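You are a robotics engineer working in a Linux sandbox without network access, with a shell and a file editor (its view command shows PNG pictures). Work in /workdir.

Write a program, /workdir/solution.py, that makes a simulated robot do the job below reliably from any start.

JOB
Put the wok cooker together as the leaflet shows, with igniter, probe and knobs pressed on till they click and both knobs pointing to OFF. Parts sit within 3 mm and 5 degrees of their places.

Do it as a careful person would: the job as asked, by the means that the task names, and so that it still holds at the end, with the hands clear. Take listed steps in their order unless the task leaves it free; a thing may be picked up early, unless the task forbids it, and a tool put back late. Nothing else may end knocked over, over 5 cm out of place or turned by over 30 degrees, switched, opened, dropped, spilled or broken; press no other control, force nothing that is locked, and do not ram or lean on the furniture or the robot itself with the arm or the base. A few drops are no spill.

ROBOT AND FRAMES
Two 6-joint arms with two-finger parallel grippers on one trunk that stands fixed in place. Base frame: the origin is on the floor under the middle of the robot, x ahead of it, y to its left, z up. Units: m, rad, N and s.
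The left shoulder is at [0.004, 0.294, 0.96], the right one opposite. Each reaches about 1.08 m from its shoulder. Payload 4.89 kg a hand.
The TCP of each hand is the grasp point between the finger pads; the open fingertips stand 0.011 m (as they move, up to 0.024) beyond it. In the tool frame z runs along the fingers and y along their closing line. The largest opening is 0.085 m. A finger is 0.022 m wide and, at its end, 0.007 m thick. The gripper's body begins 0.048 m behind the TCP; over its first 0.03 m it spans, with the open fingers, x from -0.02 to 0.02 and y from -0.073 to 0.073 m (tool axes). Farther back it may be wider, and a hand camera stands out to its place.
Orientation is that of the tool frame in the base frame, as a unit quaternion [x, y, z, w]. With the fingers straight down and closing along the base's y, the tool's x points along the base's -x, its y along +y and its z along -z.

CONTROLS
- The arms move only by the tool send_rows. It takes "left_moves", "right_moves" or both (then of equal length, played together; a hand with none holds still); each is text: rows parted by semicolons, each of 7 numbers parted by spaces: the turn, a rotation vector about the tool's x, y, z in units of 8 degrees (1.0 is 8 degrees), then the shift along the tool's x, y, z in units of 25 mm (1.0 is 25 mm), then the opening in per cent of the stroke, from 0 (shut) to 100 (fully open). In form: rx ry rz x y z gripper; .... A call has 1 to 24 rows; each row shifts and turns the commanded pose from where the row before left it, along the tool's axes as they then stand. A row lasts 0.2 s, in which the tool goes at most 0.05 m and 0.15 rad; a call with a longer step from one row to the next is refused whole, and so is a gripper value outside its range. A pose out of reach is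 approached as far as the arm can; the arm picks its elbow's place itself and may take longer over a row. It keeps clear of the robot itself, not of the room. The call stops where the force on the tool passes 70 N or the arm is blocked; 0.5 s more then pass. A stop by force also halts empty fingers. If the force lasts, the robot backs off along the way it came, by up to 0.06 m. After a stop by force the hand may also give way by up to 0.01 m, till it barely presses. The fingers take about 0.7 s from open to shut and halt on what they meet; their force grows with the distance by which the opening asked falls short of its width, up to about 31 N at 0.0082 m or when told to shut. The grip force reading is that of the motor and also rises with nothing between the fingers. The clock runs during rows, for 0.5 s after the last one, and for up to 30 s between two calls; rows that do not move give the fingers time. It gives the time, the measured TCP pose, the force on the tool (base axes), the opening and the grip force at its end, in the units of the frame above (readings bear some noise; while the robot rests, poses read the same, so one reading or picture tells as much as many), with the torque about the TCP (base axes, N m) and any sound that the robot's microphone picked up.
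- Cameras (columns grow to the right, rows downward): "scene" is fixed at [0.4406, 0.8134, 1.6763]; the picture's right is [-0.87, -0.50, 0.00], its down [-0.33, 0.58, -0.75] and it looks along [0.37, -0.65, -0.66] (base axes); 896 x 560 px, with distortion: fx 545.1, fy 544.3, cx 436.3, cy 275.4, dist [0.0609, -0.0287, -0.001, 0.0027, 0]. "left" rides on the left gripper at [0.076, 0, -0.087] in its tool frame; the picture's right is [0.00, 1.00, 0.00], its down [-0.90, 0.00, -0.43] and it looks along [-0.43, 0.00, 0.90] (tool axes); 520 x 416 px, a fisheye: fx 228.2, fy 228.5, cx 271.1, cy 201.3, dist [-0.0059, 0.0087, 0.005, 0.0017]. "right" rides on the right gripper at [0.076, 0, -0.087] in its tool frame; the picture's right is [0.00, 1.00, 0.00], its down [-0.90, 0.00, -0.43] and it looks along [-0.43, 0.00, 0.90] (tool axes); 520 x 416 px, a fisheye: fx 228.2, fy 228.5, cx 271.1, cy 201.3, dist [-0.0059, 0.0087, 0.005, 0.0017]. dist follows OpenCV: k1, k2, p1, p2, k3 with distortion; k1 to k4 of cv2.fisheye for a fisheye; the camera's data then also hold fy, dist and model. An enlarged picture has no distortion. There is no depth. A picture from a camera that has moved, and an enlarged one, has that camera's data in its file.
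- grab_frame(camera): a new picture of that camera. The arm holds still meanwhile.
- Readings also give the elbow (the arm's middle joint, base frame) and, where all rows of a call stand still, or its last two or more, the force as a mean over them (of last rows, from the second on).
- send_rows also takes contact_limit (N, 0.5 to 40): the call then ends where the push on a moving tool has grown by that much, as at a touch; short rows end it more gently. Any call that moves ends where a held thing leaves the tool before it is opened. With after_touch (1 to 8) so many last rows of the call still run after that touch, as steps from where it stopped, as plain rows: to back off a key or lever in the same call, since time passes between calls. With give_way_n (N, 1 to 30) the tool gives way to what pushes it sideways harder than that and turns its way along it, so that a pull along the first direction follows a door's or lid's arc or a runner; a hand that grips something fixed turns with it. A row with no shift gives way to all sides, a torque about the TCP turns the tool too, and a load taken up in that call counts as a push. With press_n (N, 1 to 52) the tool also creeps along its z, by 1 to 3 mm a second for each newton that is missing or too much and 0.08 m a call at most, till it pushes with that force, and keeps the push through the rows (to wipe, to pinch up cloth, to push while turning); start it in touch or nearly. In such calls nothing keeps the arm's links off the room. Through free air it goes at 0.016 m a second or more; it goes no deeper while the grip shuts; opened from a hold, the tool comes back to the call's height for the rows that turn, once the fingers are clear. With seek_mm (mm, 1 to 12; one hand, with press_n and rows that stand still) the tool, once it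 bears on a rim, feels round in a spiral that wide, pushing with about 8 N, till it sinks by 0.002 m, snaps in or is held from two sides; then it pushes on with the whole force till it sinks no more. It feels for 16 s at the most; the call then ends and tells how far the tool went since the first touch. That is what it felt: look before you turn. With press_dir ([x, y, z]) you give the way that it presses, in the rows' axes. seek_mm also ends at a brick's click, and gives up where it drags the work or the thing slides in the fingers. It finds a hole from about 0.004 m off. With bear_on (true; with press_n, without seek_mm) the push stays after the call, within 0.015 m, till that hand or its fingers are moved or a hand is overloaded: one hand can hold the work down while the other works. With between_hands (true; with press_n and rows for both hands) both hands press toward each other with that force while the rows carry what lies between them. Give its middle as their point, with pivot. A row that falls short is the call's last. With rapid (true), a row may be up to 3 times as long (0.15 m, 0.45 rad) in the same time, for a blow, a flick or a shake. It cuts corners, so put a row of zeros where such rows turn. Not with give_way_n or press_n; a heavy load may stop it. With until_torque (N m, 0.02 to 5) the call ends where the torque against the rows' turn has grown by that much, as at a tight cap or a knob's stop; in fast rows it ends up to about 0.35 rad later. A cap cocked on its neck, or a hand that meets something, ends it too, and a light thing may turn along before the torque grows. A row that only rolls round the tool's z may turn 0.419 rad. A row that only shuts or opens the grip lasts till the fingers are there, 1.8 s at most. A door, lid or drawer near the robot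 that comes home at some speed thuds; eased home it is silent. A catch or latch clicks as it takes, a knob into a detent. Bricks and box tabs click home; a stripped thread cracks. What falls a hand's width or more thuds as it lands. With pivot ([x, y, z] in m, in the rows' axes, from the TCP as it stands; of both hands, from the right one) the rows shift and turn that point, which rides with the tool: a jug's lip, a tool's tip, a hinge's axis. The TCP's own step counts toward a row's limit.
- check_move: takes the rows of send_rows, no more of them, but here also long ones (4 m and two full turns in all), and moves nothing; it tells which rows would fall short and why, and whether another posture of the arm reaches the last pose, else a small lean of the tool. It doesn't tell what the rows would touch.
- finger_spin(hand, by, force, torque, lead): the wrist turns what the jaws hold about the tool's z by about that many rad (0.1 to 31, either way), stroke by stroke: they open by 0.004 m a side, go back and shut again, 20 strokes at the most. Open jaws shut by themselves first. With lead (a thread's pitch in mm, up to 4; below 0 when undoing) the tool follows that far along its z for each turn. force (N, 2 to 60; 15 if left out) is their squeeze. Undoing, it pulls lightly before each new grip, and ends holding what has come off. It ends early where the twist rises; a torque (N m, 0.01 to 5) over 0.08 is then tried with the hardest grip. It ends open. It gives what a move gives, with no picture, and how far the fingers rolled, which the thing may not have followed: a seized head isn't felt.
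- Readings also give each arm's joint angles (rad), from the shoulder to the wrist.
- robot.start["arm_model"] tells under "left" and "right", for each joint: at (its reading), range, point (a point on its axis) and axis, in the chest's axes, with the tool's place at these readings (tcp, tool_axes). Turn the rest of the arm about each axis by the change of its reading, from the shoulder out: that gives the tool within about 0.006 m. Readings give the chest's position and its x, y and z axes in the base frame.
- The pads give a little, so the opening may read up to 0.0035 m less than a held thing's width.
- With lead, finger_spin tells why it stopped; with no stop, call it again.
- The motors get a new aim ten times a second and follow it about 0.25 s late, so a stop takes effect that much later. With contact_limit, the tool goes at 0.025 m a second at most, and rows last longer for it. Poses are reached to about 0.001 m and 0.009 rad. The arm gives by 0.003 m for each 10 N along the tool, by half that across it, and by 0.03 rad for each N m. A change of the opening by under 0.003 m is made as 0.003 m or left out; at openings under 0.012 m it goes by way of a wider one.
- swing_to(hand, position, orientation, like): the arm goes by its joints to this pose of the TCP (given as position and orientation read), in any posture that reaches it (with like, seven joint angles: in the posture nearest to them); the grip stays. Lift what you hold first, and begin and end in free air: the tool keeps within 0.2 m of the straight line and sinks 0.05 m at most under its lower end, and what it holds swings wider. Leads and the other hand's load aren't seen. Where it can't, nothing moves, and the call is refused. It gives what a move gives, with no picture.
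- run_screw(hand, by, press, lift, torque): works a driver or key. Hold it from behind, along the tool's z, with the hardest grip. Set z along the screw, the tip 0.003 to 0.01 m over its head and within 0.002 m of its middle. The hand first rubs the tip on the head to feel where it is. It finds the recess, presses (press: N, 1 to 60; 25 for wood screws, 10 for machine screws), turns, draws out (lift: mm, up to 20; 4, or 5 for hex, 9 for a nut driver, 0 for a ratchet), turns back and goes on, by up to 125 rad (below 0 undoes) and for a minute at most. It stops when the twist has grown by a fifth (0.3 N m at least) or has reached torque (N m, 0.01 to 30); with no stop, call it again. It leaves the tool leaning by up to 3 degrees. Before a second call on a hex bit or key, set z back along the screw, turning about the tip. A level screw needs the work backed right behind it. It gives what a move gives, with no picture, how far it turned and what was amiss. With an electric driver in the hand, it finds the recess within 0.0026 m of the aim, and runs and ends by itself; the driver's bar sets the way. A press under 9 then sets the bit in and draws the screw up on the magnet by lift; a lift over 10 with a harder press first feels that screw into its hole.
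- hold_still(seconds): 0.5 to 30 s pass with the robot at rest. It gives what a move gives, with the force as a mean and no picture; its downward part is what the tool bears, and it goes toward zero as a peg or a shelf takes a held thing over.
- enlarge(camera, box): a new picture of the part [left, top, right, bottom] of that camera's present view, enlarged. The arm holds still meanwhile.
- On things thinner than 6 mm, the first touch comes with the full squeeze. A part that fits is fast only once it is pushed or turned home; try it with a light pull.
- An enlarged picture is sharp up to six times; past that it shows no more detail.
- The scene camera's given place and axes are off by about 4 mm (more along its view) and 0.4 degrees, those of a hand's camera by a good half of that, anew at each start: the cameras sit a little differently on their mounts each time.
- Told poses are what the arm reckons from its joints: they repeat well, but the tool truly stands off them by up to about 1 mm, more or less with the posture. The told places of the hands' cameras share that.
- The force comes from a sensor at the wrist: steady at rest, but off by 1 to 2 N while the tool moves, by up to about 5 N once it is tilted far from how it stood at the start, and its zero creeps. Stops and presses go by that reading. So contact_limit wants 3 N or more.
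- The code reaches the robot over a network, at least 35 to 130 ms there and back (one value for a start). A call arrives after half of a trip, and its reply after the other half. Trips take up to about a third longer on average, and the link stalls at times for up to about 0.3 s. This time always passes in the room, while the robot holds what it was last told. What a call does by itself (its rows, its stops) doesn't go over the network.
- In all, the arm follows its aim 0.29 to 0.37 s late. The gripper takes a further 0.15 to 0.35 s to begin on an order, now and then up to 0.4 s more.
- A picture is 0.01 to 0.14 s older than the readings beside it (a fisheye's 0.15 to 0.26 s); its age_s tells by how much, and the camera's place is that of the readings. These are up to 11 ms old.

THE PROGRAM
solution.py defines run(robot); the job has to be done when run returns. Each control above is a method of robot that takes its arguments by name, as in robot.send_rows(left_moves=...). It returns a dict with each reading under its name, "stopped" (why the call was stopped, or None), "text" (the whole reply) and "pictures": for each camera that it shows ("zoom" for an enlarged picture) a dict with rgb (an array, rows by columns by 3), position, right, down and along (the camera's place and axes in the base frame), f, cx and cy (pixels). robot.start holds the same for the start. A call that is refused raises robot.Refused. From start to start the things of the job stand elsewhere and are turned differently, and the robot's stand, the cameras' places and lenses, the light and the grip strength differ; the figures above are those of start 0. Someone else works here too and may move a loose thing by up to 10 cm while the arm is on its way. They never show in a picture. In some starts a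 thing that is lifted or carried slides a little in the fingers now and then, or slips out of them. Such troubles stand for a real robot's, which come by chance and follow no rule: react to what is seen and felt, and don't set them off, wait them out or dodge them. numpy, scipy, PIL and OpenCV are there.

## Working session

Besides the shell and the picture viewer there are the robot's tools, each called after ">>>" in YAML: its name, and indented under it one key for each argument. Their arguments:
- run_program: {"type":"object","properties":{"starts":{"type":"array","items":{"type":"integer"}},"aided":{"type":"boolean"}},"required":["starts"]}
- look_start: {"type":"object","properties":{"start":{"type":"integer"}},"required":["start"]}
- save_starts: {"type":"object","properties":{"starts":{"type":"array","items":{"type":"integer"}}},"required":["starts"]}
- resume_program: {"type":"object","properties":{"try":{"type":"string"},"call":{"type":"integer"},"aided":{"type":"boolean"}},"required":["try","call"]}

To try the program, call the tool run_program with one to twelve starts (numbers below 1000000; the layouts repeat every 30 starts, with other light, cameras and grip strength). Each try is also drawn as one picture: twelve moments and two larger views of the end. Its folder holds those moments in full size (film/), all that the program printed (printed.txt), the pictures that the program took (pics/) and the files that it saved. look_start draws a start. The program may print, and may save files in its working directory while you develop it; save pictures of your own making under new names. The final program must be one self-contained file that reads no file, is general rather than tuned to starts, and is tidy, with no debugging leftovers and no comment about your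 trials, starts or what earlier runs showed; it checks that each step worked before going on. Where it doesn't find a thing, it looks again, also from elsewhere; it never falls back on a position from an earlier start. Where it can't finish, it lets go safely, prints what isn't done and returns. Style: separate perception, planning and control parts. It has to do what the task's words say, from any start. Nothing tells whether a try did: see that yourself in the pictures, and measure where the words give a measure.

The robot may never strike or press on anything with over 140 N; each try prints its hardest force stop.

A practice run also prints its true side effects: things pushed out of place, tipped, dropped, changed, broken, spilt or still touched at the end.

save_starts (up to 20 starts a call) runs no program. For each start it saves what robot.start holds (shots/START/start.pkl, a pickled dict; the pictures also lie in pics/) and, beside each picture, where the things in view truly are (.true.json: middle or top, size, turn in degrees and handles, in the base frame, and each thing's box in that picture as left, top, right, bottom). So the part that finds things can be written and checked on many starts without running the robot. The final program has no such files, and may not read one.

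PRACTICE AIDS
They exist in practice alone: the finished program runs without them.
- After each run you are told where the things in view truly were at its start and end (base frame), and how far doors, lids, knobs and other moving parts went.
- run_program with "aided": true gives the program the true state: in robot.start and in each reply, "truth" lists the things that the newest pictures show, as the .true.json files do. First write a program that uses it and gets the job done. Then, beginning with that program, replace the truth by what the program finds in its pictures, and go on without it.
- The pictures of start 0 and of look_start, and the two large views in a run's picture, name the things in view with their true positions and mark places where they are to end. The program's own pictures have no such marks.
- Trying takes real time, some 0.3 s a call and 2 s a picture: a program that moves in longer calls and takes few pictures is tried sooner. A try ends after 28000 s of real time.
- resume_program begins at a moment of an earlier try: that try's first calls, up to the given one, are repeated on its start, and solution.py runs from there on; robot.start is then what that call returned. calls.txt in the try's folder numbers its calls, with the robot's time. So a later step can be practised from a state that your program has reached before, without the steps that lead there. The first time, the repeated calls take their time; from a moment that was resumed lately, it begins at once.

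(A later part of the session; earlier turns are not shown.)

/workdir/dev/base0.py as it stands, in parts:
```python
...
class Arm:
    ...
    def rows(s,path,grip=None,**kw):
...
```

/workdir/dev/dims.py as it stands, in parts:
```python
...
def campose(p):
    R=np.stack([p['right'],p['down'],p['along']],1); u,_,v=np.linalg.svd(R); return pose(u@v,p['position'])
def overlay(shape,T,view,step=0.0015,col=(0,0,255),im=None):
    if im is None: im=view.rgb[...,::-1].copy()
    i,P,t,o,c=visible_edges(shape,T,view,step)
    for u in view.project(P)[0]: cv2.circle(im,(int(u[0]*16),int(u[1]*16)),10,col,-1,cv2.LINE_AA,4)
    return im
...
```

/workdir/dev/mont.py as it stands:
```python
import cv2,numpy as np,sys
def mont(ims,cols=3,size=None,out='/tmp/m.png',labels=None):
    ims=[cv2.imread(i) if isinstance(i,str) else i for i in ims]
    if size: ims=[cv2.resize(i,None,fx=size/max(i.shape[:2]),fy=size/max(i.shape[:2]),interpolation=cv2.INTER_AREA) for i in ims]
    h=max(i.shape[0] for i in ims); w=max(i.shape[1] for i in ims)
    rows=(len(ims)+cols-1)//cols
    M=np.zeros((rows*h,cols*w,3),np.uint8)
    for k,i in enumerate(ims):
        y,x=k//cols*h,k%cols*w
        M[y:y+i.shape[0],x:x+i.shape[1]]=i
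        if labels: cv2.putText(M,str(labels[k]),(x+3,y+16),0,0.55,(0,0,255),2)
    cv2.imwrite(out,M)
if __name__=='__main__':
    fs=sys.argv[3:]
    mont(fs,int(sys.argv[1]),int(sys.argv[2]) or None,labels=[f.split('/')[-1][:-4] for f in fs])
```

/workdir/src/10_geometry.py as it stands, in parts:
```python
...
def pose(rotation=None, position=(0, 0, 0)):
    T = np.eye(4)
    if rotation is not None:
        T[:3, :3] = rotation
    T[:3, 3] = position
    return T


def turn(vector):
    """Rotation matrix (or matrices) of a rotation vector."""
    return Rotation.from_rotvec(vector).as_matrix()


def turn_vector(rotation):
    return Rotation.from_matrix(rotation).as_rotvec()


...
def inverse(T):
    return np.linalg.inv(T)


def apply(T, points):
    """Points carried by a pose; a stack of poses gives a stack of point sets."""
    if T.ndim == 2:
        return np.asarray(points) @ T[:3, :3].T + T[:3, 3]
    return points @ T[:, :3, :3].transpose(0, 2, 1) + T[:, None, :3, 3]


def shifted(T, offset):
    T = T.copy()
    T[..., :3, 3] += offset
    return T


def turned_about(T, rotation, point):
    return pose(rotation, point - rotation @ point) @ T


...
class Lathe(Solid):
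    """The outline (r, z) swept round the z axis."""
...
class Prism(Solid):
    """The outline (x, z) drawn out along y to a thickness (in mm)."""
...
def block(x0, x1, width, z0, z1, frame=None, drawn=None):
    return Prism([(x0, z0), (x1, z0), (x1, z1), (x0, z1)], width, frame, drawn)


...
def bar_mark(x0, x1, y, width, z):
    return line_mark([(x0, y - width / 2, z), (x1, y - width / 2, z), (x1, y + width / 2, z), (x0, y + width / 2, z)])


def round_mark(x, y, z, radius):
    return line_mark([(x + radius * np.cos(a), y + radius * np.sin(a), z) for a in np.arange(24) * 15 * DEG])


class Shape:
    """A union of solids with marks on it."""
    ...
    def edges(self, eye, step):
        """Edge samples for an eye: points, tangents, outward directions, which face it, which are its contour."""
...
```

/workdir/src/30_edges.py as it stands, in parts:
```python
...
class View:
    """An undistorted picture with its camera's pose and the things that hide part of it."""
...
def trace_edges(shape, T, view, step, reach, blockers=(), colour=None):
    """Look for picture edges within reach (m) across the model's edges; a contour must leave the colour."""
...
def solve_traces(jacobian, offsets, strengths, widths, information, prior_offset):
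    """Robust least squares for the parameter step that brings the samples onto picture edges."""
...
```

View /tmp/m.png

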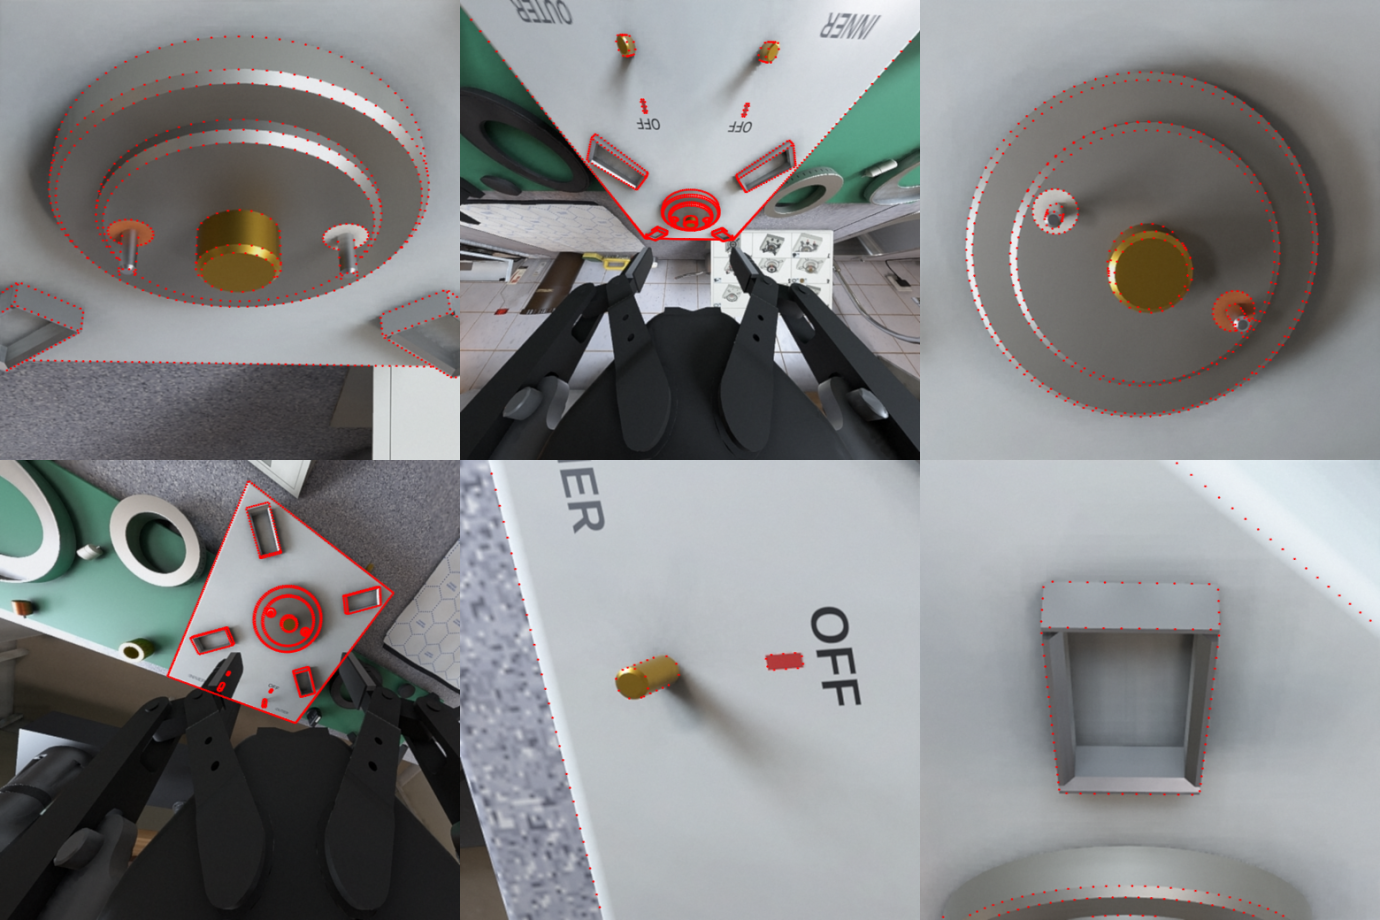

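```bash
cd /workdir && cat > /tmp/c.py <<'E'
exec(open('/workdir/dev/dims.py').read())
L=pickle.load(open('/workdir/runs/005_start0/log.pkl','rb'))
idx=[13,14,15,16,17,18,19,20,21,22,23,24]
mont([L[i]['pic']['rgb'][...,::-1] for i in idx],4,360,labels=idx)
idx=list(range(25,43))
mont([L[i]['pic']['rgb'][...,::-1] for i in idx],5,300,labels=idx,out='/tmp/m2.png')
import json
t=json.load(open('/workdir/shots/0/pics/'+[f for f in __import__('os').listdir('/workdir/shots/0/pics') if 'scene' in f and 'true' in f][0]))
for x in (t if isinstance(t,list) else t.get('things',t)): print(x)
E
python3 /tmp/c.py | cut -c1-260
```

```text
{'name': 'wok cooker body', 'centre': [0.845, 0.038, 0.945], 'size': [0.25, 0.324, 0.091], 'yaw': -91.0, 'tilt': 0, 'foot_top_z': [0.9, 0.991], 'box': [365, 205, 551, 339]}
{'name': 'drip bowl', 'centre': [0.792, 0.445, 0.92], 'size': [0.172, 0.172, 0.016], 'yaw': -90.0, 'tilt': 0, 'foot_top_z': [0.912, 0.928], 'box': [302, 377, 413, 478]}
{'name': 'large grey crown', 'centre': [0.863, 0.25, 0.922], 'size': [0.114, 0.114, 0.02], 'yaw': 179.0, 'tilt': 0, 'foot_top_z': [0.912, 0.932], 'box': [359, 303, 421, 355]}
{'name': 'small brass crown', 'centre': [0.679, 0.241, 0.923], 'size': [0.038, 0.038, 0.022], 'yaw': -128.0, 'tilt': 0, 'foot_top_z': [0.912, 0.934], 'box': [470, 352, 492, 376]}
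{'name': 'black flame ring', 'centre': [0.791, -0.187, 0.918], 'size': [0.123, 0.123, 0.012], 'yaw': -90.0, 'tilt': 0, 'foot_top_z': [0.912, 0.924], 'box': [494, 205, 547, 240]}
{'name': 'black flame cap', 'centre': [0.839, -0.307, 0.92], 'size': [0.039, 0.039, 0.016], 'yaw': -94.0, 'tilt': 0, 'foot_top_z': [0.912, 0.928], 'box': [514, 185, 531, 196]}
{'name': 'wok support finger', 'centre': [0.862, -0.402, 0.944], 'size': [0.088, 0.02, 0.064], 'yaw': 151.0, 'tilt': 0, 'foot_top_z': [0.912, 0.976], 'box': [518, 148, 543, 183]}
{'name': 'wok support finger', 'centre': [0.782, -0.388, 0.944], 'size': [0.088, 0.02, 0.064], 'yaw': -90.0, 'tilt': 0, 'foot_top_z': [0.912, 0.976], 'box': [550, 157, 566, 186]}
{'name': 'wok support finger', 'centre': [0.685, -0.365, 0.944], 'size': [0.088, 0.02, 0.064], 'yaw': -173.0, 'tilt': 0, 'foot_top_z': [0.912, 0.976], 'box': [574, 176, 610, 206]}
{'name': 'wok support finger', 'centre': [0.659, -0.273, 0.944], 'size': [0.088, 0.02, 0.064], 'yaw': -112.0, 'tilt': 0, 'foot_top_z': [0.912, 0.976], 'box': [577, 194, 605, 224]}
{'name': 'white igniter', 'centre': [0.808, 0.333, 0.919], 'size': [0.014, 0.014, 0.028], 'yaw': 148.0, 'tilt': 90, 'foot_top_z': [0.912, 0.926], 'box': [386, 365, 397, 380]}
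{'name': 'copper flame probe', 'centre': [0.671, 0.404, 0.919], 'size': [0.014, 0.014, 0.028], 'yaw': 6.0, 'tilt': 90, 'foot_top_z': [0.912, 0.926], 'box': [428, 432, 447, 444]}
{'name': 'black gas knob', 'centre': [0.678, -0.142, 0.924], 'size': [0.038, 0.038, 0.024], 'yaw': -90.0, 'tilt': 0, 'foot_top_z': [0.912, 0.936], 'box': [551, 238, 570, 255]}
{'name': 'black gas knob', 'centre': [0.729, -0.293, 0.924], 'size': [0.038, 0.038, 0.024], 'yaw': 158.0, 'tilt': 0, 'foot_top_z': [0.912, 0.936], 'box': [554, 198, 570, 214]}
{'name': 'small drying board', 'centre': [0.755, -0.285, 0.906], 'size': [0.34, 0.21, 0.012], 'yaw': -90.0, 'tilt': 0, 'foot_top_z': [0.9, 0.912], 'box': [487, 167, 615, 264]}
```

View /tmp/m.png

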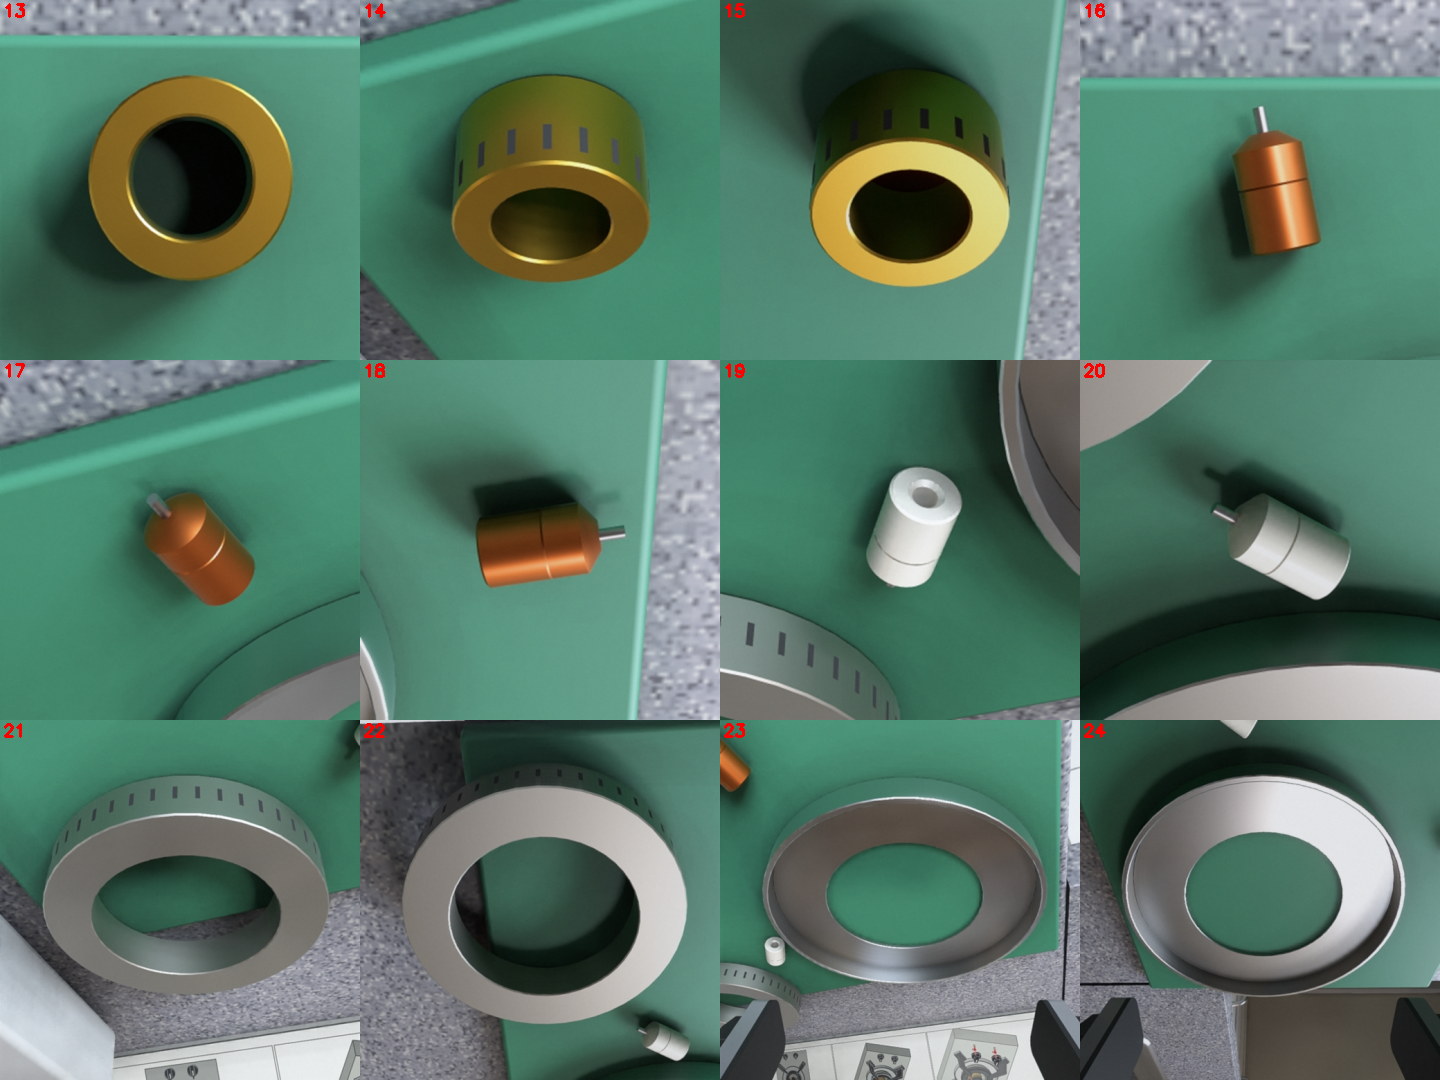

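View /tmp/m2.png

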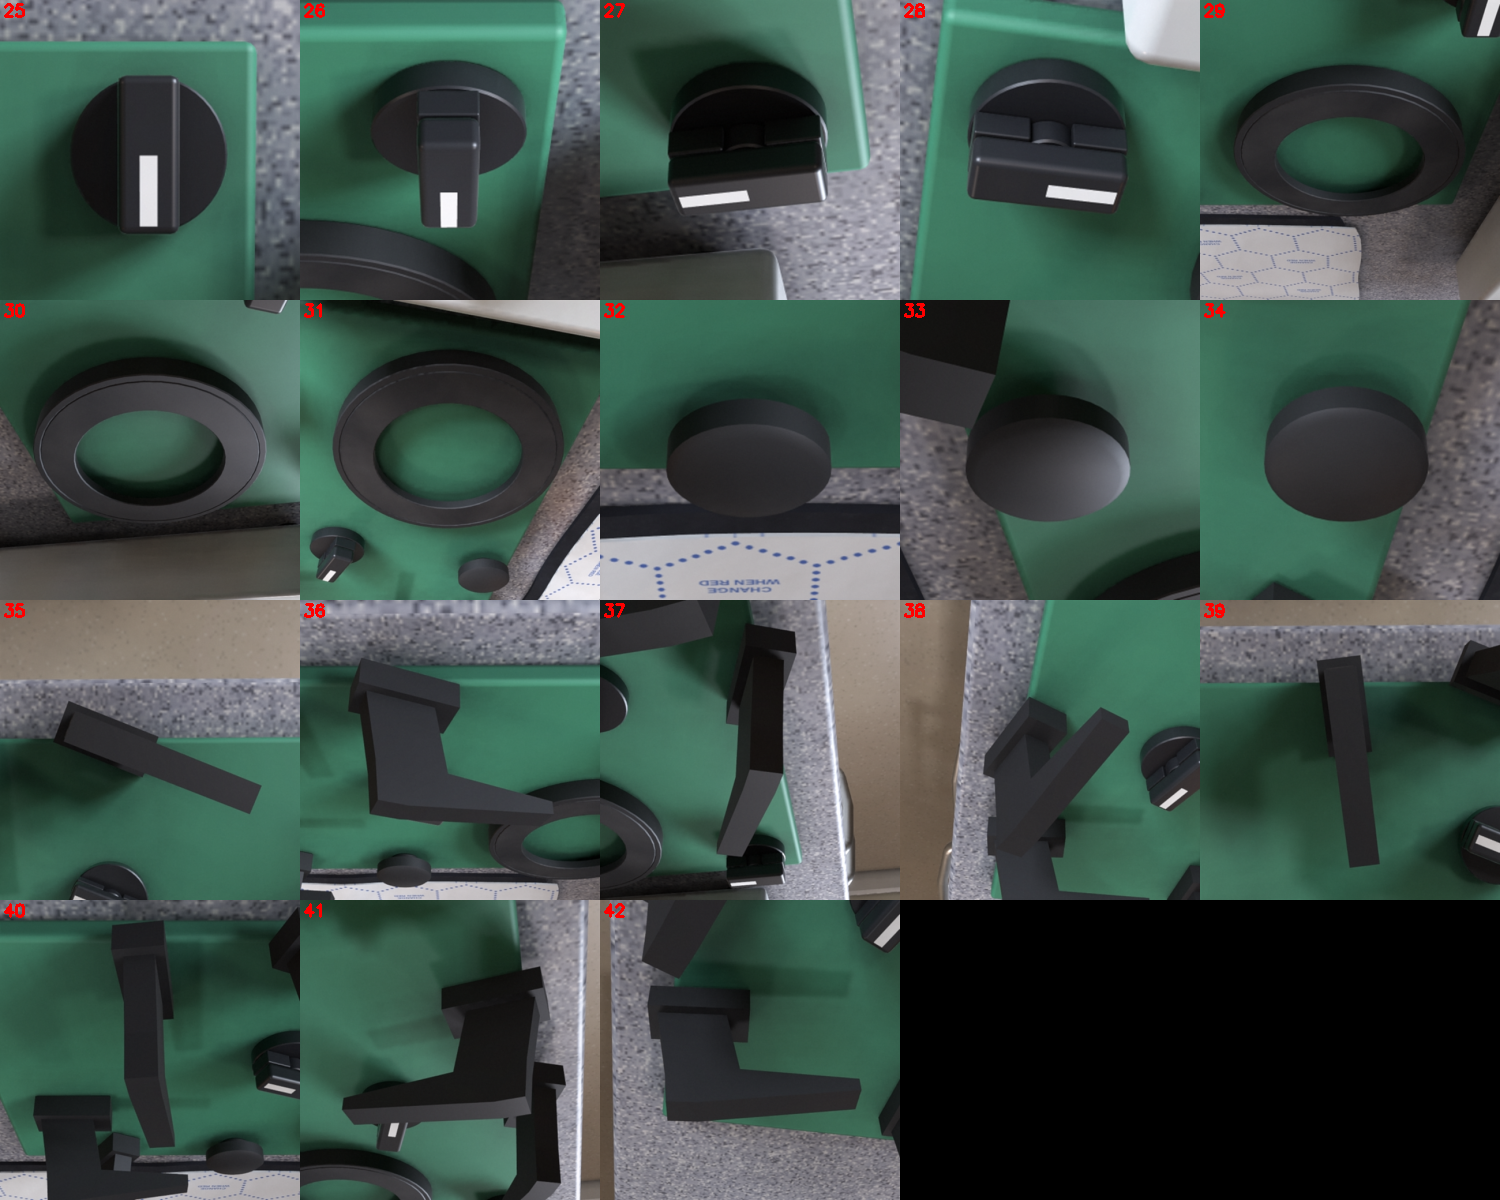

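```bash
cd /workdir && cat > dev/joint.py <<'E'
"""joint fit of dims + poses + shared hand-eye"""
exec(open('/workdir/dev/dims.py').read())
def at(x,y,yaw=0,z=0): return pose(turn([0,0,yaw*DEG]),[x*MM,y*MM,z*MM])
def jointfit(objs,L,reaches,sd=1.5,hesd=(0.003,0.006),viewsd=(0.0004,0.001),free_from=2,he0=None,step0=0.00173):
    # objs: dict(fn,par,fixed,T,idx,psd)
    idxs=sorted({i for o in objs for i in o['idx']})
    off=12; 
    for o in objs: o['names']=[k for k in o['par'] if k not in o['fixed']]; o['p0']=np.array([o['par'][k] for k in o['names']],float); o['off']=off; off+=6+len(o['names']); o['T0']=o['T'].copy()
    voff={i:off+6*k for k,i in enumerate(idxs)}; N=off+6*len(idxs)
    he=np.zeros(12) if he0 is None else he0.copy(); ve={i:np.zeros(6) for i in idxs}
    views={i:View(L[i]['pic'],campose(L[i]['pic'])) for i in idxs}
    def setcams():
        for i,v in views.items():
            h=he[:6] if L[i]['side']=='left' else he[6:]; h=h+ve[i]
            v.camera=campose(L[i]['pic'])@pose(turn(h[3:]),h[:3])
    for it,reach in enumerate(reaches):
        setcams(); rows=[]; sds=np.zeros(N); pri=np.zeros(N)
        sds[:12]=np.tile(np.repeat(hesd,3),2); pri[:12]=-he
        for i in idxs: sds[voff[i]:voff[i]+6]=np.repeat(viewsd,3); pri[voff[i]:voff[i]+6]=-ve[i]
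        for o in objs:
            par=o['par']; T=o['T']; a=o['off']; n=len(o['names']); step=o.get('step',step0)
            shape=o['fn'](**par); sh2=[o['fn'](**{**par,k:par[k]+1e-4}) for k in o['names']]
            sds[a:a+6]=o['psd']; sds[a+6:a+6+n]=o.get('sd',sd) if it>=free_from else 0.01
            pri[a:a+3]=o['T0'][:3,3]-T[:3,3]; pri[a+3:a+6]=turn_vector(o['T0'][:3,:3]@T[:3,:3].T); pri[a+6:a+6+n]=o['p0']-[par[k] for k in o['names']]
            for i in o['idx']:
                v=views[i]; tr=trace_edges(shape,T,v,step,reach)
                if tr is None: continue
                J=np.zeros((len(tr.index),N)); J[:,a:a+3]=tr.gain; J[:,a+3:a+6]=np.cross(tr.points-T[:3,3],tr.gain)
                eye=apply(inverse(T),v.eye); P0=shape.edges(eye,step)[0]
                for j,s in enumerate(sh2):
                    P=s.edges(eye,step)[0]
                    if P.shape==P0.shape: J[:,a+6+j]=np.sum(((P-P0)[tr.index]@T[:3,:3].T)*tr.gain,1)/1e-4
                C=np.hstack([-tr.gain@v.camera[:3,:3],-np.cross(tr.points-v.eye,tr.gain)@v.camera[:3,:3]])
                h=0 if L[i]['side']=='left' else 6
                J[:,h:h+6]=C; J[:,voff[i]:voff[i]+6]=C
                rows.append((J,tr.offsets,tr.strengths,tr.scale))
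        J,of,s,sc=(np.concatenate(c) for c in zip(*rows))
        d=solve_traces(J,of,s,[np.maximum(reach*sc*a,0.6) for a in (.6,.6,.45,.35,.25,.2,.15,.15)],np.diag(sds**-2.),pri)
        he+=d[:12]
        for i in idxs: ve[i]+=d[voff[i]:voff[i]+6]
        for o in objs:
            a=o['off']; o['T']=shifted(turned_about(o['T'],turn(d[a+3:a+6]),o['T'][:3,3].copy()),d[a:a+3])
            for j,k in enumerate(o['names']): o['par'][k]+=d[a+6+j]
    setcams()
    return he,ve,views
def body(xb,xf,w,R1,h1,R2,h2,rb,hb,py,rp,hp,rpad,sr,sl,sw,sh,kx,ky,rk,hk,m0,m1,mw,c1,c2,cb):
    S=[block(xf,xb,w,-45,0,drawn=[2,3]),
       Lathe([(0,0),(R1,0),(R1,h1-c1),(R1-c1,h1),(R2,h1),(R2,h2-c2),(R2-c2,h2),(rb,h2),(rb,hb-cb),(rb-cb,hb),(0,hb)])]
    M=[]
    for s in (-1,1):
        S.append(Lathe([(0,h2),(rp,h2),(rp,hp-.7),(rp-.7,hp),(0,hp)],at(0,s*py),drawn=[1,2]))
        S.append(Lathe([(0,0),(rk,0),(rk,hk-.9),(rk-.9,hk),(0,hk)],at(kx,s*ky),drawn=[1,2]))
        M+=round_mark(0,s*py,h2,rpad)+bar_mark(m0,m1,s*ky,mw,0.2)
    for a in (45,135,225,315): S.append(block(sr-sl/2,sr+sl/2,sw,0,sh,at(0,0,a)))
    return Shape(S,M)
def tube(ri,R,H): return Shape([Lathe([(ri,0),(R,0),(R,H),(ri,H)])])
def bowl(ri,R,H,t,zf,zi): return Shape([Lathe([(ri,0),(R,0),(R,H),(R-t,H),(R-t,zf),(ri,zi)])])
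def plug(R,H,rc,Hc,rt,Ht,g,rh): return Shape([Lathe([(rh,0),(R,0),(R,g),(R,H),(rc,Hc),(rt,Hc),(rt,Ht),(0,Ht),(0,13),(2.3,13),(2.3,1.2)],drawn=[0,1,3,4,5,6])],round_mark(0,0,g,R)[:0])
def ring(ri,R,H,z0,Rs): return Shape([Lathe([(Rs,0),(R,0),(R,H),(ri,H),(ri,z0),(Rs,z0)],drawn=[1,2,3,4])])
def cap(rs,z0,R,z1,r2,H): return Shape([Lathe([(0,0),(rs,0),(rs,z0),(R,z0),(R,z1),(r2,H),(0,H)],drawn=[1,3,4])])
def knob(R,h,l,w,H,s0,s1,sw): return Shape([Lathe([(0,0),(R,0),(R,h),(0,h)]),block(-l,l,w,h,H)],bar_mark(s0,s1,0,sw,H))
def sup(fl,fw,fh,t,x0,x1,x2,z2,x3,z3,z4,x5,H,x6,z6):
    return Shape([block(-fl/2,fl/2,fw,0,fh),Prism([(x0,fh),(x1,fh),(x2,z2),(x3,z3),(x3,z4),(x5,H),(x6,z6)],t)])
E
cat > /tmp/j.py <<'E'
exec(open('/workdir/dev/joint.py').read())
L=pickle.load(open('/workdir/runs/005_start0/log.pkl','rb'))
bp,bT,_=pickle.load(open('/tmp/bodyfit.pkl','rb'))
flat=[.004,.004,.0007,.003,.003,.05]
def P(x,y,z=0.912,yaw=0): return pose(turn([0,0,yaw*DEG]),[x,y,z])
def lying(x,y,yaw): return P(x,y,0.919,yaw)@pose(turn([0,np.pi/2,0]))@pose(None,[0,0,-0.014])
objs=[dict(n='body',fn=body,par=bp,fixed=['c1','c2','cb'],T=P(0.864,0.038,0.961,-1.1),idx=range(13),psd=[.004,.004,.002,.001,.001,.03],step=0.0027),
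 dict(n='brass',fn=tube,par=dict(ri=12,R=19,H=22),fixed=[],T=P(.679,.241),idx=[13,14,15],psd=flat),
 dict(n='crown',fn=tube,par=dict(ri=38.5,R=57,H=20),fixed=[],T=P(.863,.25),idx=[21,22],psd=flat,step=.003),
 dict(n='bowl',fn=bowl,par=dict(ri=51.5,R=86,H=16,t=3,zf=8,zi=2),fixed=[],T=P(.792,.445),idx=[23,24],psd=flat,step=.004),
 dict(n='ring',fn=ring,par=dict(ri=38.5,R=61.5,H=12,z0=6,Rs=58),fixed=['Rs'],T=P(.791,-.187),idx=[29,30,31],psd=flat,step=.003),
 dict(n='cap',fn=cap,par=dict(rs=11,z0=7,R=19.5,z1=14,r2=10,H=16),fixed=['rs','r2','H'],T=P(.839,-.307),idx=[32,33,34],psd=flat),
 dict(n='knob',fn=knob,par=dict(R=19,h=6,l=18,w=14,H=24,s0=1,s1=17,sw=4),fixed=[],T=P(.678,-.142,yaw=0),idx=[25,26,27,28],psd=flat),
]
he,ve,views=jointfit(objs,L,(0.005,0.004,0.003,0.002,0.002,0.001,0.001,0.0007,0.0005,0.0005))
print('he',(he*1000).round(2)); print('view rms',np.std(list(ve.values()),0).round(5))
for o in objs: print(o['n'],{k:round(float(v),1) for k,v in o['par'].items()},o['T'][:3,3].round(4),(turn_vector(o['T'][:3,:3])/DEG).round(1))
ims=[overlay(o['fn'](**o['par']),o['T'],views[i],0.003) for o in objs[1:] for i in list(o['idx'])[-2:]]
mont(ims,4,340)
pickle.dump((he,[(o['n'],o['par'],o['T']) for o in objs]),open('/tmp/joint.pkl','wb'))
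E
time python3 /tmp/j.py
```

```text
he [-1.56 -0.31  3.14 -0.98  0.79 -1.91 -0.01  0.58  0.51  3.83  5.43  2.28]
view rms [0.00017 0.0002  0.00016 0.00033 0.00029 0.00017]
body {'xb': 119.6, 'xf': -176.5, 'w': 246.6, 'R1': 50.1, 'h1': 12.4, 'R2': 37.6, 'h2': 17.4, 'rb': 11.0, 'hb': 29.4, 'py': 28.6, 'rp': 2.1, 'hp': 30.6, 'rpad': 6.0, 'sr': 116.6, 'sl': 51.3, 'sw': 27.2, 'sh': 9.7, 'kx': -152.5, 'ky': 40.4, 'rk': 3.0, 'hk': 14.4, 'm0': -131.8, 'm1': -124.8, 'mw': 3.0, 'c1': 2.0, 'c2': 2.0, 'cb': 1.5} [0.8619 0.038  0.9614] [-0.   0.  -1.1]
brass {'ri': 11.6, 'R': 19.0, 'H': 21.1} [0.6799 0.241  0.9122] [-0.  -0.1 -0. ]
crown {'ri': 38.3, 'R': 57.2, 'H': 18.8} [0.8639 0.25   0.9123] [ 0. -0.  0.]
bowl {'ri': 50.8, 'R': 85.5, 'H': 16.6, 't': 2.7, 'zf': 6.4, 'zi': 3.2} [0.7924 0.4449 0.9115] [ 0.2  0.2 -0. ]
ring {'ri': 39.7, 'R': 60.9, 'H': 11.1, 'z0': 6.0, 'Rs': 58.0} [ 0.7906 -0.1869  0.9117] [ 0.1  0.1 -0. ]
cap {'rs': 11.0, 'z0': 6.6, 'R': 19.3, 'z1': 13.6, 'r2': 10.0, 'H': 16.0} [ 0.8388 -0.3069  0.9116] [ 0.1  0.1 -0. ]
knob {'R': 18.8, 'h': 7.3, 'l': 17.6, 'w': 13.6, 'H': 24.0, 's0': 0.0, 's1': 17.1, 'sw': 4.0} [ 0.678  -0.1418  0.9118] [-0.1  0.  -0.2]
real	0m8.564s
user	0m11.171s
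sys	0m0.208s
```

View /tmp/m.png

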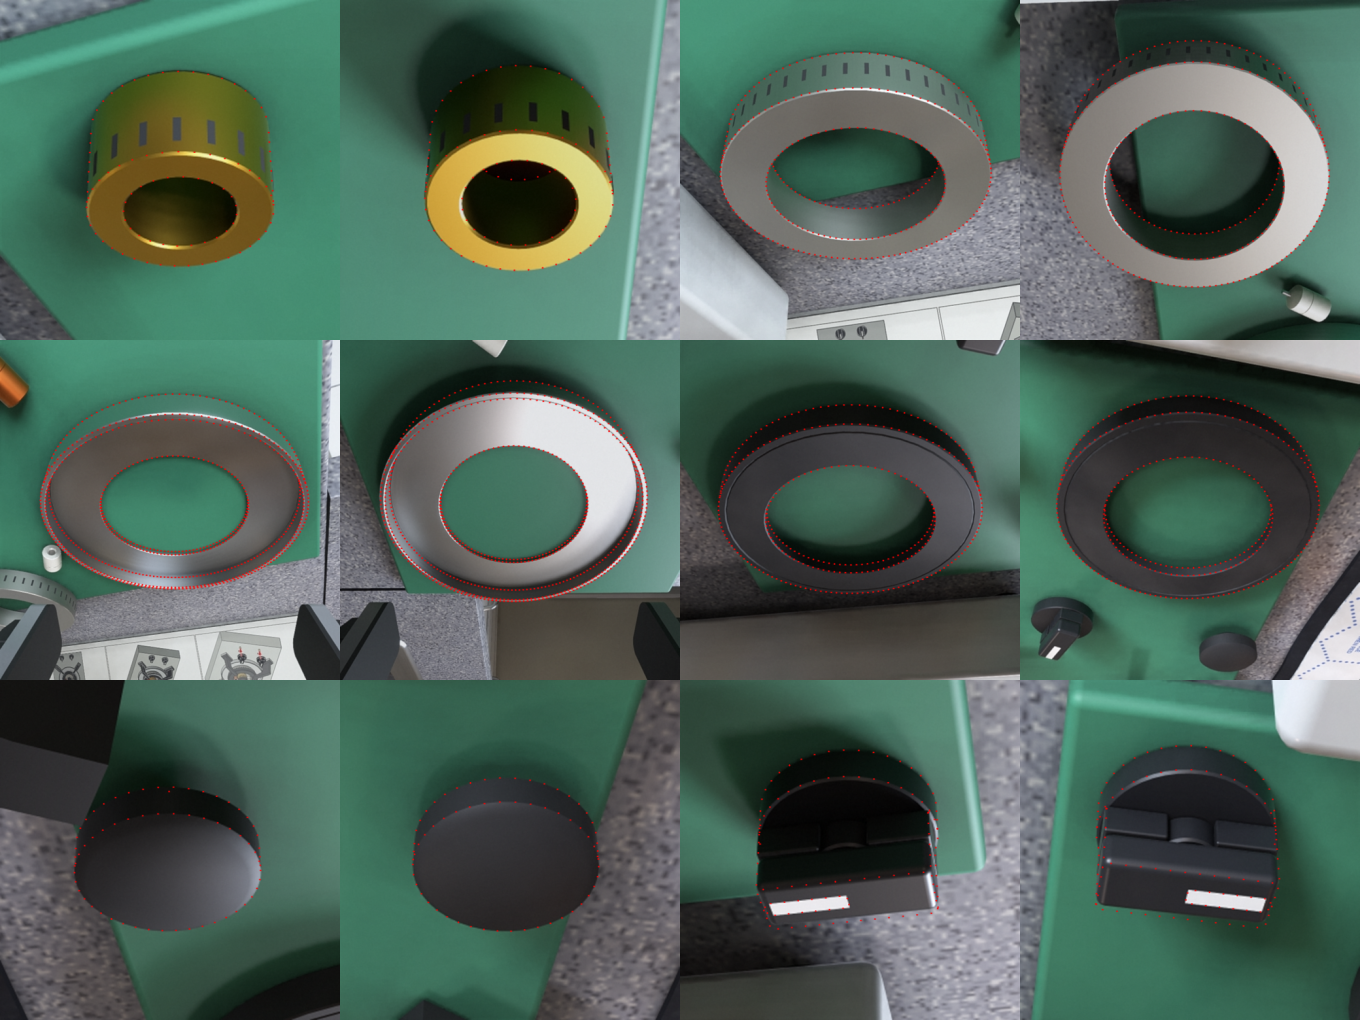

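```bash
cd /workdir && cat > /tmp/j2.py <<'E'
exec(open('/workdir/dev/joint.py').read())
L=pickle.load(open('/workdir/runs/005_start0/log.pkl','rb'))
he0,prev=pickle.load(open('/tmp/joint.pkl','rb')); prev={n:(p,T) for n,p,T in prev}
flat=[.0005,.0005,.0002,.002,.002,.02]
def P(x,y,z=0.912,yaw=0): return pose(turn([0,0,yaw*DEG]),[x,y,z])
def lying(x,y,yaw): return P(x,y,0.919,yaw)@pose(turn([0,np.pi/2,0]))@pose(None,[0,0,-0.014])
def supT(x,y,yaw): return P(x,y,yaw=yaw)@pose(None,[-0.022,0,0])
sp=dict(fl=44,fw=20,fh=12,t=12,x0=-18,x1=14,x2=12,z2=42,x3=66,z3=56,z4=62,x5=0,H=64,x6=-16,z6=60)
pp=dict(R=7,H=20,rc=3,Hc=23,rt=1.1,Ht=28,g=12,rh=3.5)
objs=[dict(n='body',fn=body,par=prev['body'][0],fixed=['c1','c2','cb'],T=P(0.863,0.038,0.96,-1.1),idx=range(13),psd=[.002,.0005,.0002,.001,.001,.03],step=0.0027),
 dict(n='brass',fn=tube,par=dict(ri=12,R=19,H=22),fixed=[],T=P(.679,.241),idx=[13,14,15],psd=flat),
 dict(n='crown',fn=tube,par=dict(ri=38.5,R=57,H=20),fixed=['R'],T=P(.863,.25),idx=[21,22],psd=flat,step=.003),
 dict(n='bowl',fn=bowl,par=dict(ri=51.5,R=86,H=16,t=3,zf=8,zi=2),fixed=['R'],T=P(.792,.445),idx=[23,24],psd=flat,step=.004),
 dict(n='ring',fn=ring,par=dict(ri=38.5,R=61.5,H=12,z0=6,Rs=58),fixed=['Rs'],T=P(.791,-.187),idx=[29,30,31],psd=flat,step=.003),
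 dict(n='cap',fn=cap,par=dict(rs=11,z0=7,R=19.5,z1=14,r2=10,H=16),fixed=['rs','r2','H'],T=P(.839,-.307),idx=[32,33,34],psd=flat),
 dict(n='knob',fn=knob,par=dict(R=19,h=6,l=18,w=14,H=24,s0=1,s1=17,sw=4),fixed=[],T=P(.678,-.142,yaw=0),idx=[25,26,27,28],psd=flat),
 dict(n='probe',fn=plug,par=dict(pp),fixed=['g'],T=lying(.671,.404,186),idx=[16,17,18],psd=[.001,.001,.0002,.01,.01,.1],step=.0011),
 dict(n='ign',fn=plug,par=dict(pp),fixed=['g'],T=lying(.808,.333,-32),idx=[19,20],psd=[.001,.001,.0002,.01,.01,.1],step=.0011),
 dict(n='sup',fn=sup,par=dict(sp),fixed=[],T=supT(.659,-.273,68),idx=[35,36,37,38],psd=[.002,.002,.0002,.002,.002,.02],sd=3,step=.002),
 dict(n='sup2',fn=sup,par=dict(sp),fixed=[],T=supT(.685,-.365,7),idx=[39,40,41,42],psd=[.002,.002,.0002,.002,.002,.02],sd=3,step=.002),
]
he,ve,views=jointfit(objs,L,(0.004,0.004,0.004,0.004,0.003,0.003,0.002,0.002,0.001,0.001,0.0007,0.0005,0.0005),viewsd=(0.0005,0.001))
print('he',(he*1000).round(2)); print('view rms',np.std(list(ve.values()),0).round(5))
for o in objs: print(o['n'],{k:round(float(v),1) for k,v in o['par'].items()},o['T'][:3,3].round(4),(turn_vector(o['T'][:3,:3])/DEG).round(1))
ims=[overlay(o['fn'](**o['par']),o['T'],views[i],0.002) for o in objs[7:] for i in list(o['idx']) if i not in (38,)]
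mont(ims,4,380)
pickle.dump((he,[(o['n'],o['par'],o['T']) for o in objs]),open('/tmp/joint2.pkl','wb'))
E
time python3 /tmp/j2.py
```

```text
he [-1.62 -0.3   3.86  0.37  0.75 -2.27  0.7   0.64 -1.34  3.51  2.25  3.32]
view rms [0.00016 0.00026 0.00016 0.00029 0.00025 0.00017]
body {'xb': 120.4, 'xf': -176.8, 'w': 247.7, 'R1': 49.9, 'h1': 13.3, 'R2': 37.4, 'h2': 18.3, 'rb': 11.0, 'hb': 30.2, 'py': 28.5, 'rp': 2.1, 'hp': 30.2, 'rpad': 6.0, 'sr': 116.2, 'sl': 51.2, 'sw': 27.1, 'sh': 10.5, 'kx': -152.1, 'ky': 40.2, 'rk': 2.9, 'hk': 15.6, 'm0': -131.4, 'm1': -124.4, 'mw': 3.1, 'c1': 2.0, 'c2': 2.0, 'cb': 1.5} [0.8618 0.038  0.9601] [ 0.  0. -1.]
brass {'ri': 11.5, 'R': 19.0, 'H': 21.1} [0.6795 0.241  0.912 ] [-0. -0. -0.]
crown {'ri': 38.2, 'R': 57.0, 'H': 18.8} [0.8636 0.25   0.912 ] [-0.  0. -0.]
bowl {'ri': 50.8, 'R': 86.0, 'H': 15.2, 't': 3.2, 'zf': 5.2, 'zi': 2.0} [0.7925 0.445  0.912 ] [ 0.1  0.1 -0. ]
ring {'ri': 40.0, 'R': 61.4, 'H': 11.2, 'z0': 6.0, 'Rs': 58.0} [ 0.7907 -0.187   0.9119] [ 0.   0.1 -0. ]
cap {'rs': 11.0, 'z0': 6.5, 'R': 19.5, 'z1': 13.6, 'r2': 10.0, 'H': 16.0} [ 0.8388 -0.3069  0.9119] [ 0.  0. -0.]
knob {'R': 19.0, 'h': 7.3, 'l': 17.7, 'w': 13.7, 'H': 24.1, 's0': 0.0, 's1': 17.2, 'sw': 4.1} [ 0.6779 -0.1418  0.9119] [-0.1 -0.  -0.4]
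probe {'R': 7.0, 'H': 19.6, 'rc': 2.7, 'Hc': 22.6, 'rt': 1.2, 'Ht': 27.5, 'g': 12.0, 'rh': 2.6} [0.6846 0.4066 0.919 ] [ 121.3   12.2 -121.2]
ign {'R': 7.0, 'H': 19.7, 'rc': 2.6, 'Hc': 23.0, 'rt': 0.2, 'Ht': 28.1, 'g': 12.0, 'rh': 2.2} [0.7969 0.3404 0.919 ] [ 26.7  87.4 -26.6]
sup {'fl': 44.1, 'fw': 20.1, 'fh': 13.1, 't': 12.1, 'x0': -17.7, 'x1': 12.1, 'x2': 18.0, 'z2': 45.2, 'x3': 66.2, 'z3': 48.3, 'z4': 54.3, 'x5': 0.1, 'H': 63.5, 'x6': -9.9, 'z6': 63.2} [ 0.6511 -0.293   0.9121] [ 0.1  0.1 68.1]
sup2 {'fl': 44.1, 'fw': 20.1, 'fh': 13.1, 't': 12.0, 'x0': -17.8, 'x1': 12.1, 'x2': 18.1, 'z2': 45.1, 'x3': 64.2, 'z3': 48.0, 'z4': 64.7, 'x5': 1.3, 'H': 63.2, 'x6': -9.8, 'z6': 63.2} [ 0.6629 -0.3669  0.912 ] [0.  0.  6.7]
real	0m17.142s
user	0m22.904s
sys	0m0.679s
```

View /tmp/m.png

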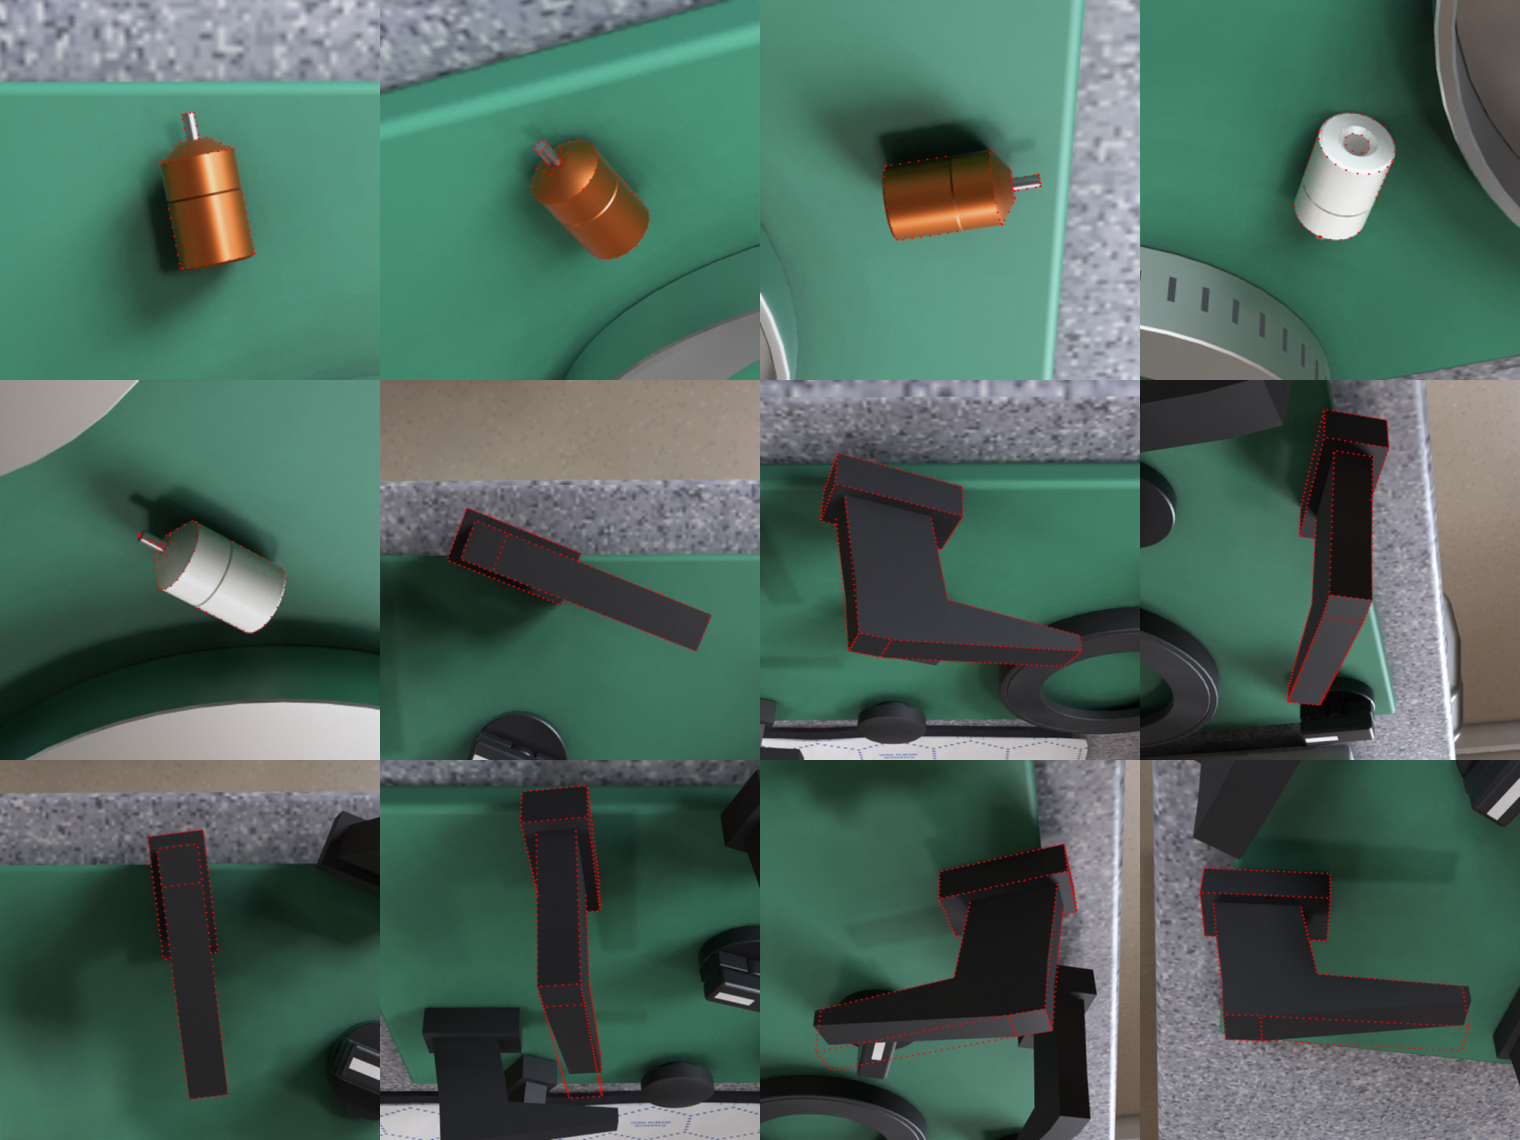

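```bash
cd /workdir && cat > /tmp/c.py <<'E'
exec(open('/workdir/dev/dims.py').read())
L=pickle.load(open('/workdir/runs/006_start0/log.pkl','rb'))
print([(i,l.get('name'),l.get('side'),l.keys() if i==0 else '') for i,l in enumerate(L)])
ims=[]
for s in (4,10,14):
    S=pickle.load(open(f'/workdir/runs/007_start{s}/log.pkl','rb'))
    ims+=[S[1]['pic']['rgb'][...,::-1],S[10]['pic']['rgb'][...,::-1]]
    print(S[1].keys(),S[1]['pic']['rgb'].shape,S[1]['pic']['f'],S[1]['pic']['cx'],S[1]['pic']['cy'])
mont(ims,2,620)
E
python3 /tmp/c.py | cut -c1-900; cat solution.py | tail -45
```

```text
[(0, 'all', 'right', dict_keys(['name', 'side', 'T', 'TL', 'pic', 'opening'])), (1, 'tip', 'right', ''), (2, 'own', 'left', ''), (3, 'all', 'right', ''), (4, 'tip', 'right', ''), (5, 'own', 'left', ''), (6, 'tip', 'right', ''), (7, 'own', 'left', ''), (8, 'tip', 'right', ''), (9, 'own', 'left', ''), (10, 'tip', 'right', ''), (11, 'own', 'left', ''), (12, 'tip', 'right', ''), (13, 'own', 'left', '')]
dict_keys(['name', 'side', 'T', 'pic', 'opening']) (520, 520, 3) 388.8 260.2 132.4
dict_keys(['name', 'side', 'T', 'pic', 'opening']) (520, 520, 3) 388.8 260.2 132.4
dict_keys(['name', 'side', 'T', 'pic', 'opening']) (520, 520, 3) 388.8 260.2 132.4
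def zoom_at(A,X,rad):
    c,d=fish(A.T,X); h=228*rad/d
    return A.zoom([max(0,c[0]-h),max(0,c[1]-h),min(520,c[0]+h),min(416,c[1]+h)])
def aim(A,X,az,el,dist,off,roll0=None):
    best=None
    for de in range(0,50,5):
      for da in ((0,) if el>=88 and de==0 else (0,-15,15,-30,30)):
        d=np.array([np.cos(np.radians(el))*np.cos(np.radians(az+da)),np.cos(np.radians(el))*np.sin(np.radians(az+da)),-np.sin(np.radians(el))])
        d=unit(d+np.array([np.tan(np.radians(de)),0,0]))
        for roll in (range(-165,166,15) if roll0 is None else [roll0]):
            ax=np.cross([0,0,-1],d); n=np.linalg.norm(ax)
            R=(rv(ax/n*np.arcsin(min(n,1))) if n>1e-6 else np.eye(3))@DOWN@rv([0,0,np.radians(roll)])@rv([0,np.radians(25.4-off),0])
            G=A.look_pose(X,dist,R,off); q=ik(A.side,G)
            if q is None or q[3]<0.35 or abs(q[6])>2.8 or G[2,3]<1.04 or not 0.3<q[5]<2.84: continue
            c=de+abs(da)*0.3+abs(roll)*0.03
            if best is None or c<best[0]: best=(c,G)
    return None if best is None else best[1]
def run(robot):
    L=Arm(robot,'left'); R=Arm(robot,'right'); log=[]; errs=[]
    th={}
    b=[t for t in robot.start['truth'] if t['name']=='wok cooker body'][0] if isinstance(robot.start['truth'],list) else None
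    if b is None:
        print(robot.start['truth']); return
    c=np.array(b['centre'])-[0.012*np.sign(-b['yaw']),0,0]; bur=c+[0.035*np.sign(-b['yaw']),0,0]; bur[2]=0.97
    def snap(A,name,G,box=None,X=None,rad=None):
        if G is None: print('none',name); return
        A.go(G); A.take(robot.hold_still(seconds=0.5)); errs.append(A.T[:3,3]-G[:3,3]); Tm=A.T.copy(); A.T=G.copy()
        if box is None:
            cc,d=fish(G,X); h=228*np.arctan(rad/d); box=[max(0,cc[0]-h),max(0,cc[1]-h),min(520,cc[0]+h),min(416,cc[1]+h)]
        r=robot.enlarge(camera=A.side,box=[int(v) for v in box])
        log.append(dict(name=name,side=A.side,T=Tm,pic=r['pictures']['zoom'],truth=r.get('truth')))
    def pads(A):
        r=robot.enlarge(camera=A.side,box=[150,190,392,330]); log.append(dict(name='pads',side=A.side,T=A.T.copy(),pic=r['pictures']['zoom'],opening=A.last[A.side+'_opening']))
    snap(L,'over',pose(ori(-10,15),[0.62,0.2,1.27]),[121,40,421,260]); pads(L)
    snap(L,'body',aim(L,bur,-10,65,0.3,15),X=bur,rad=0.17)
    lb=c+[-0.08,0.33,0]; lb[2]=0.91
    for az,el in ((0,90),(-70,60),(0,55)):
        snap(L,'left',aim(L,lb,az,el,0.4,18),X=lb,rad=0.23)
    L.go(pose(DOWN,[0.45,0.45,1.25]))
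    rb=c+[-0.09,-0.32,0]; rb[2]=0.92
    for az,el in ((0,90),(70,58),(0,50),(-70,58)):
        snap(R,'right',aim(R,rb,az,el,0.4,18),X=rb,rad=0.24)
    pads(R)
    pickle.dump(log,open('log.pkl','wb'))
    print(np.abs(np.array(errs)*1000).round(1).max(1))
```

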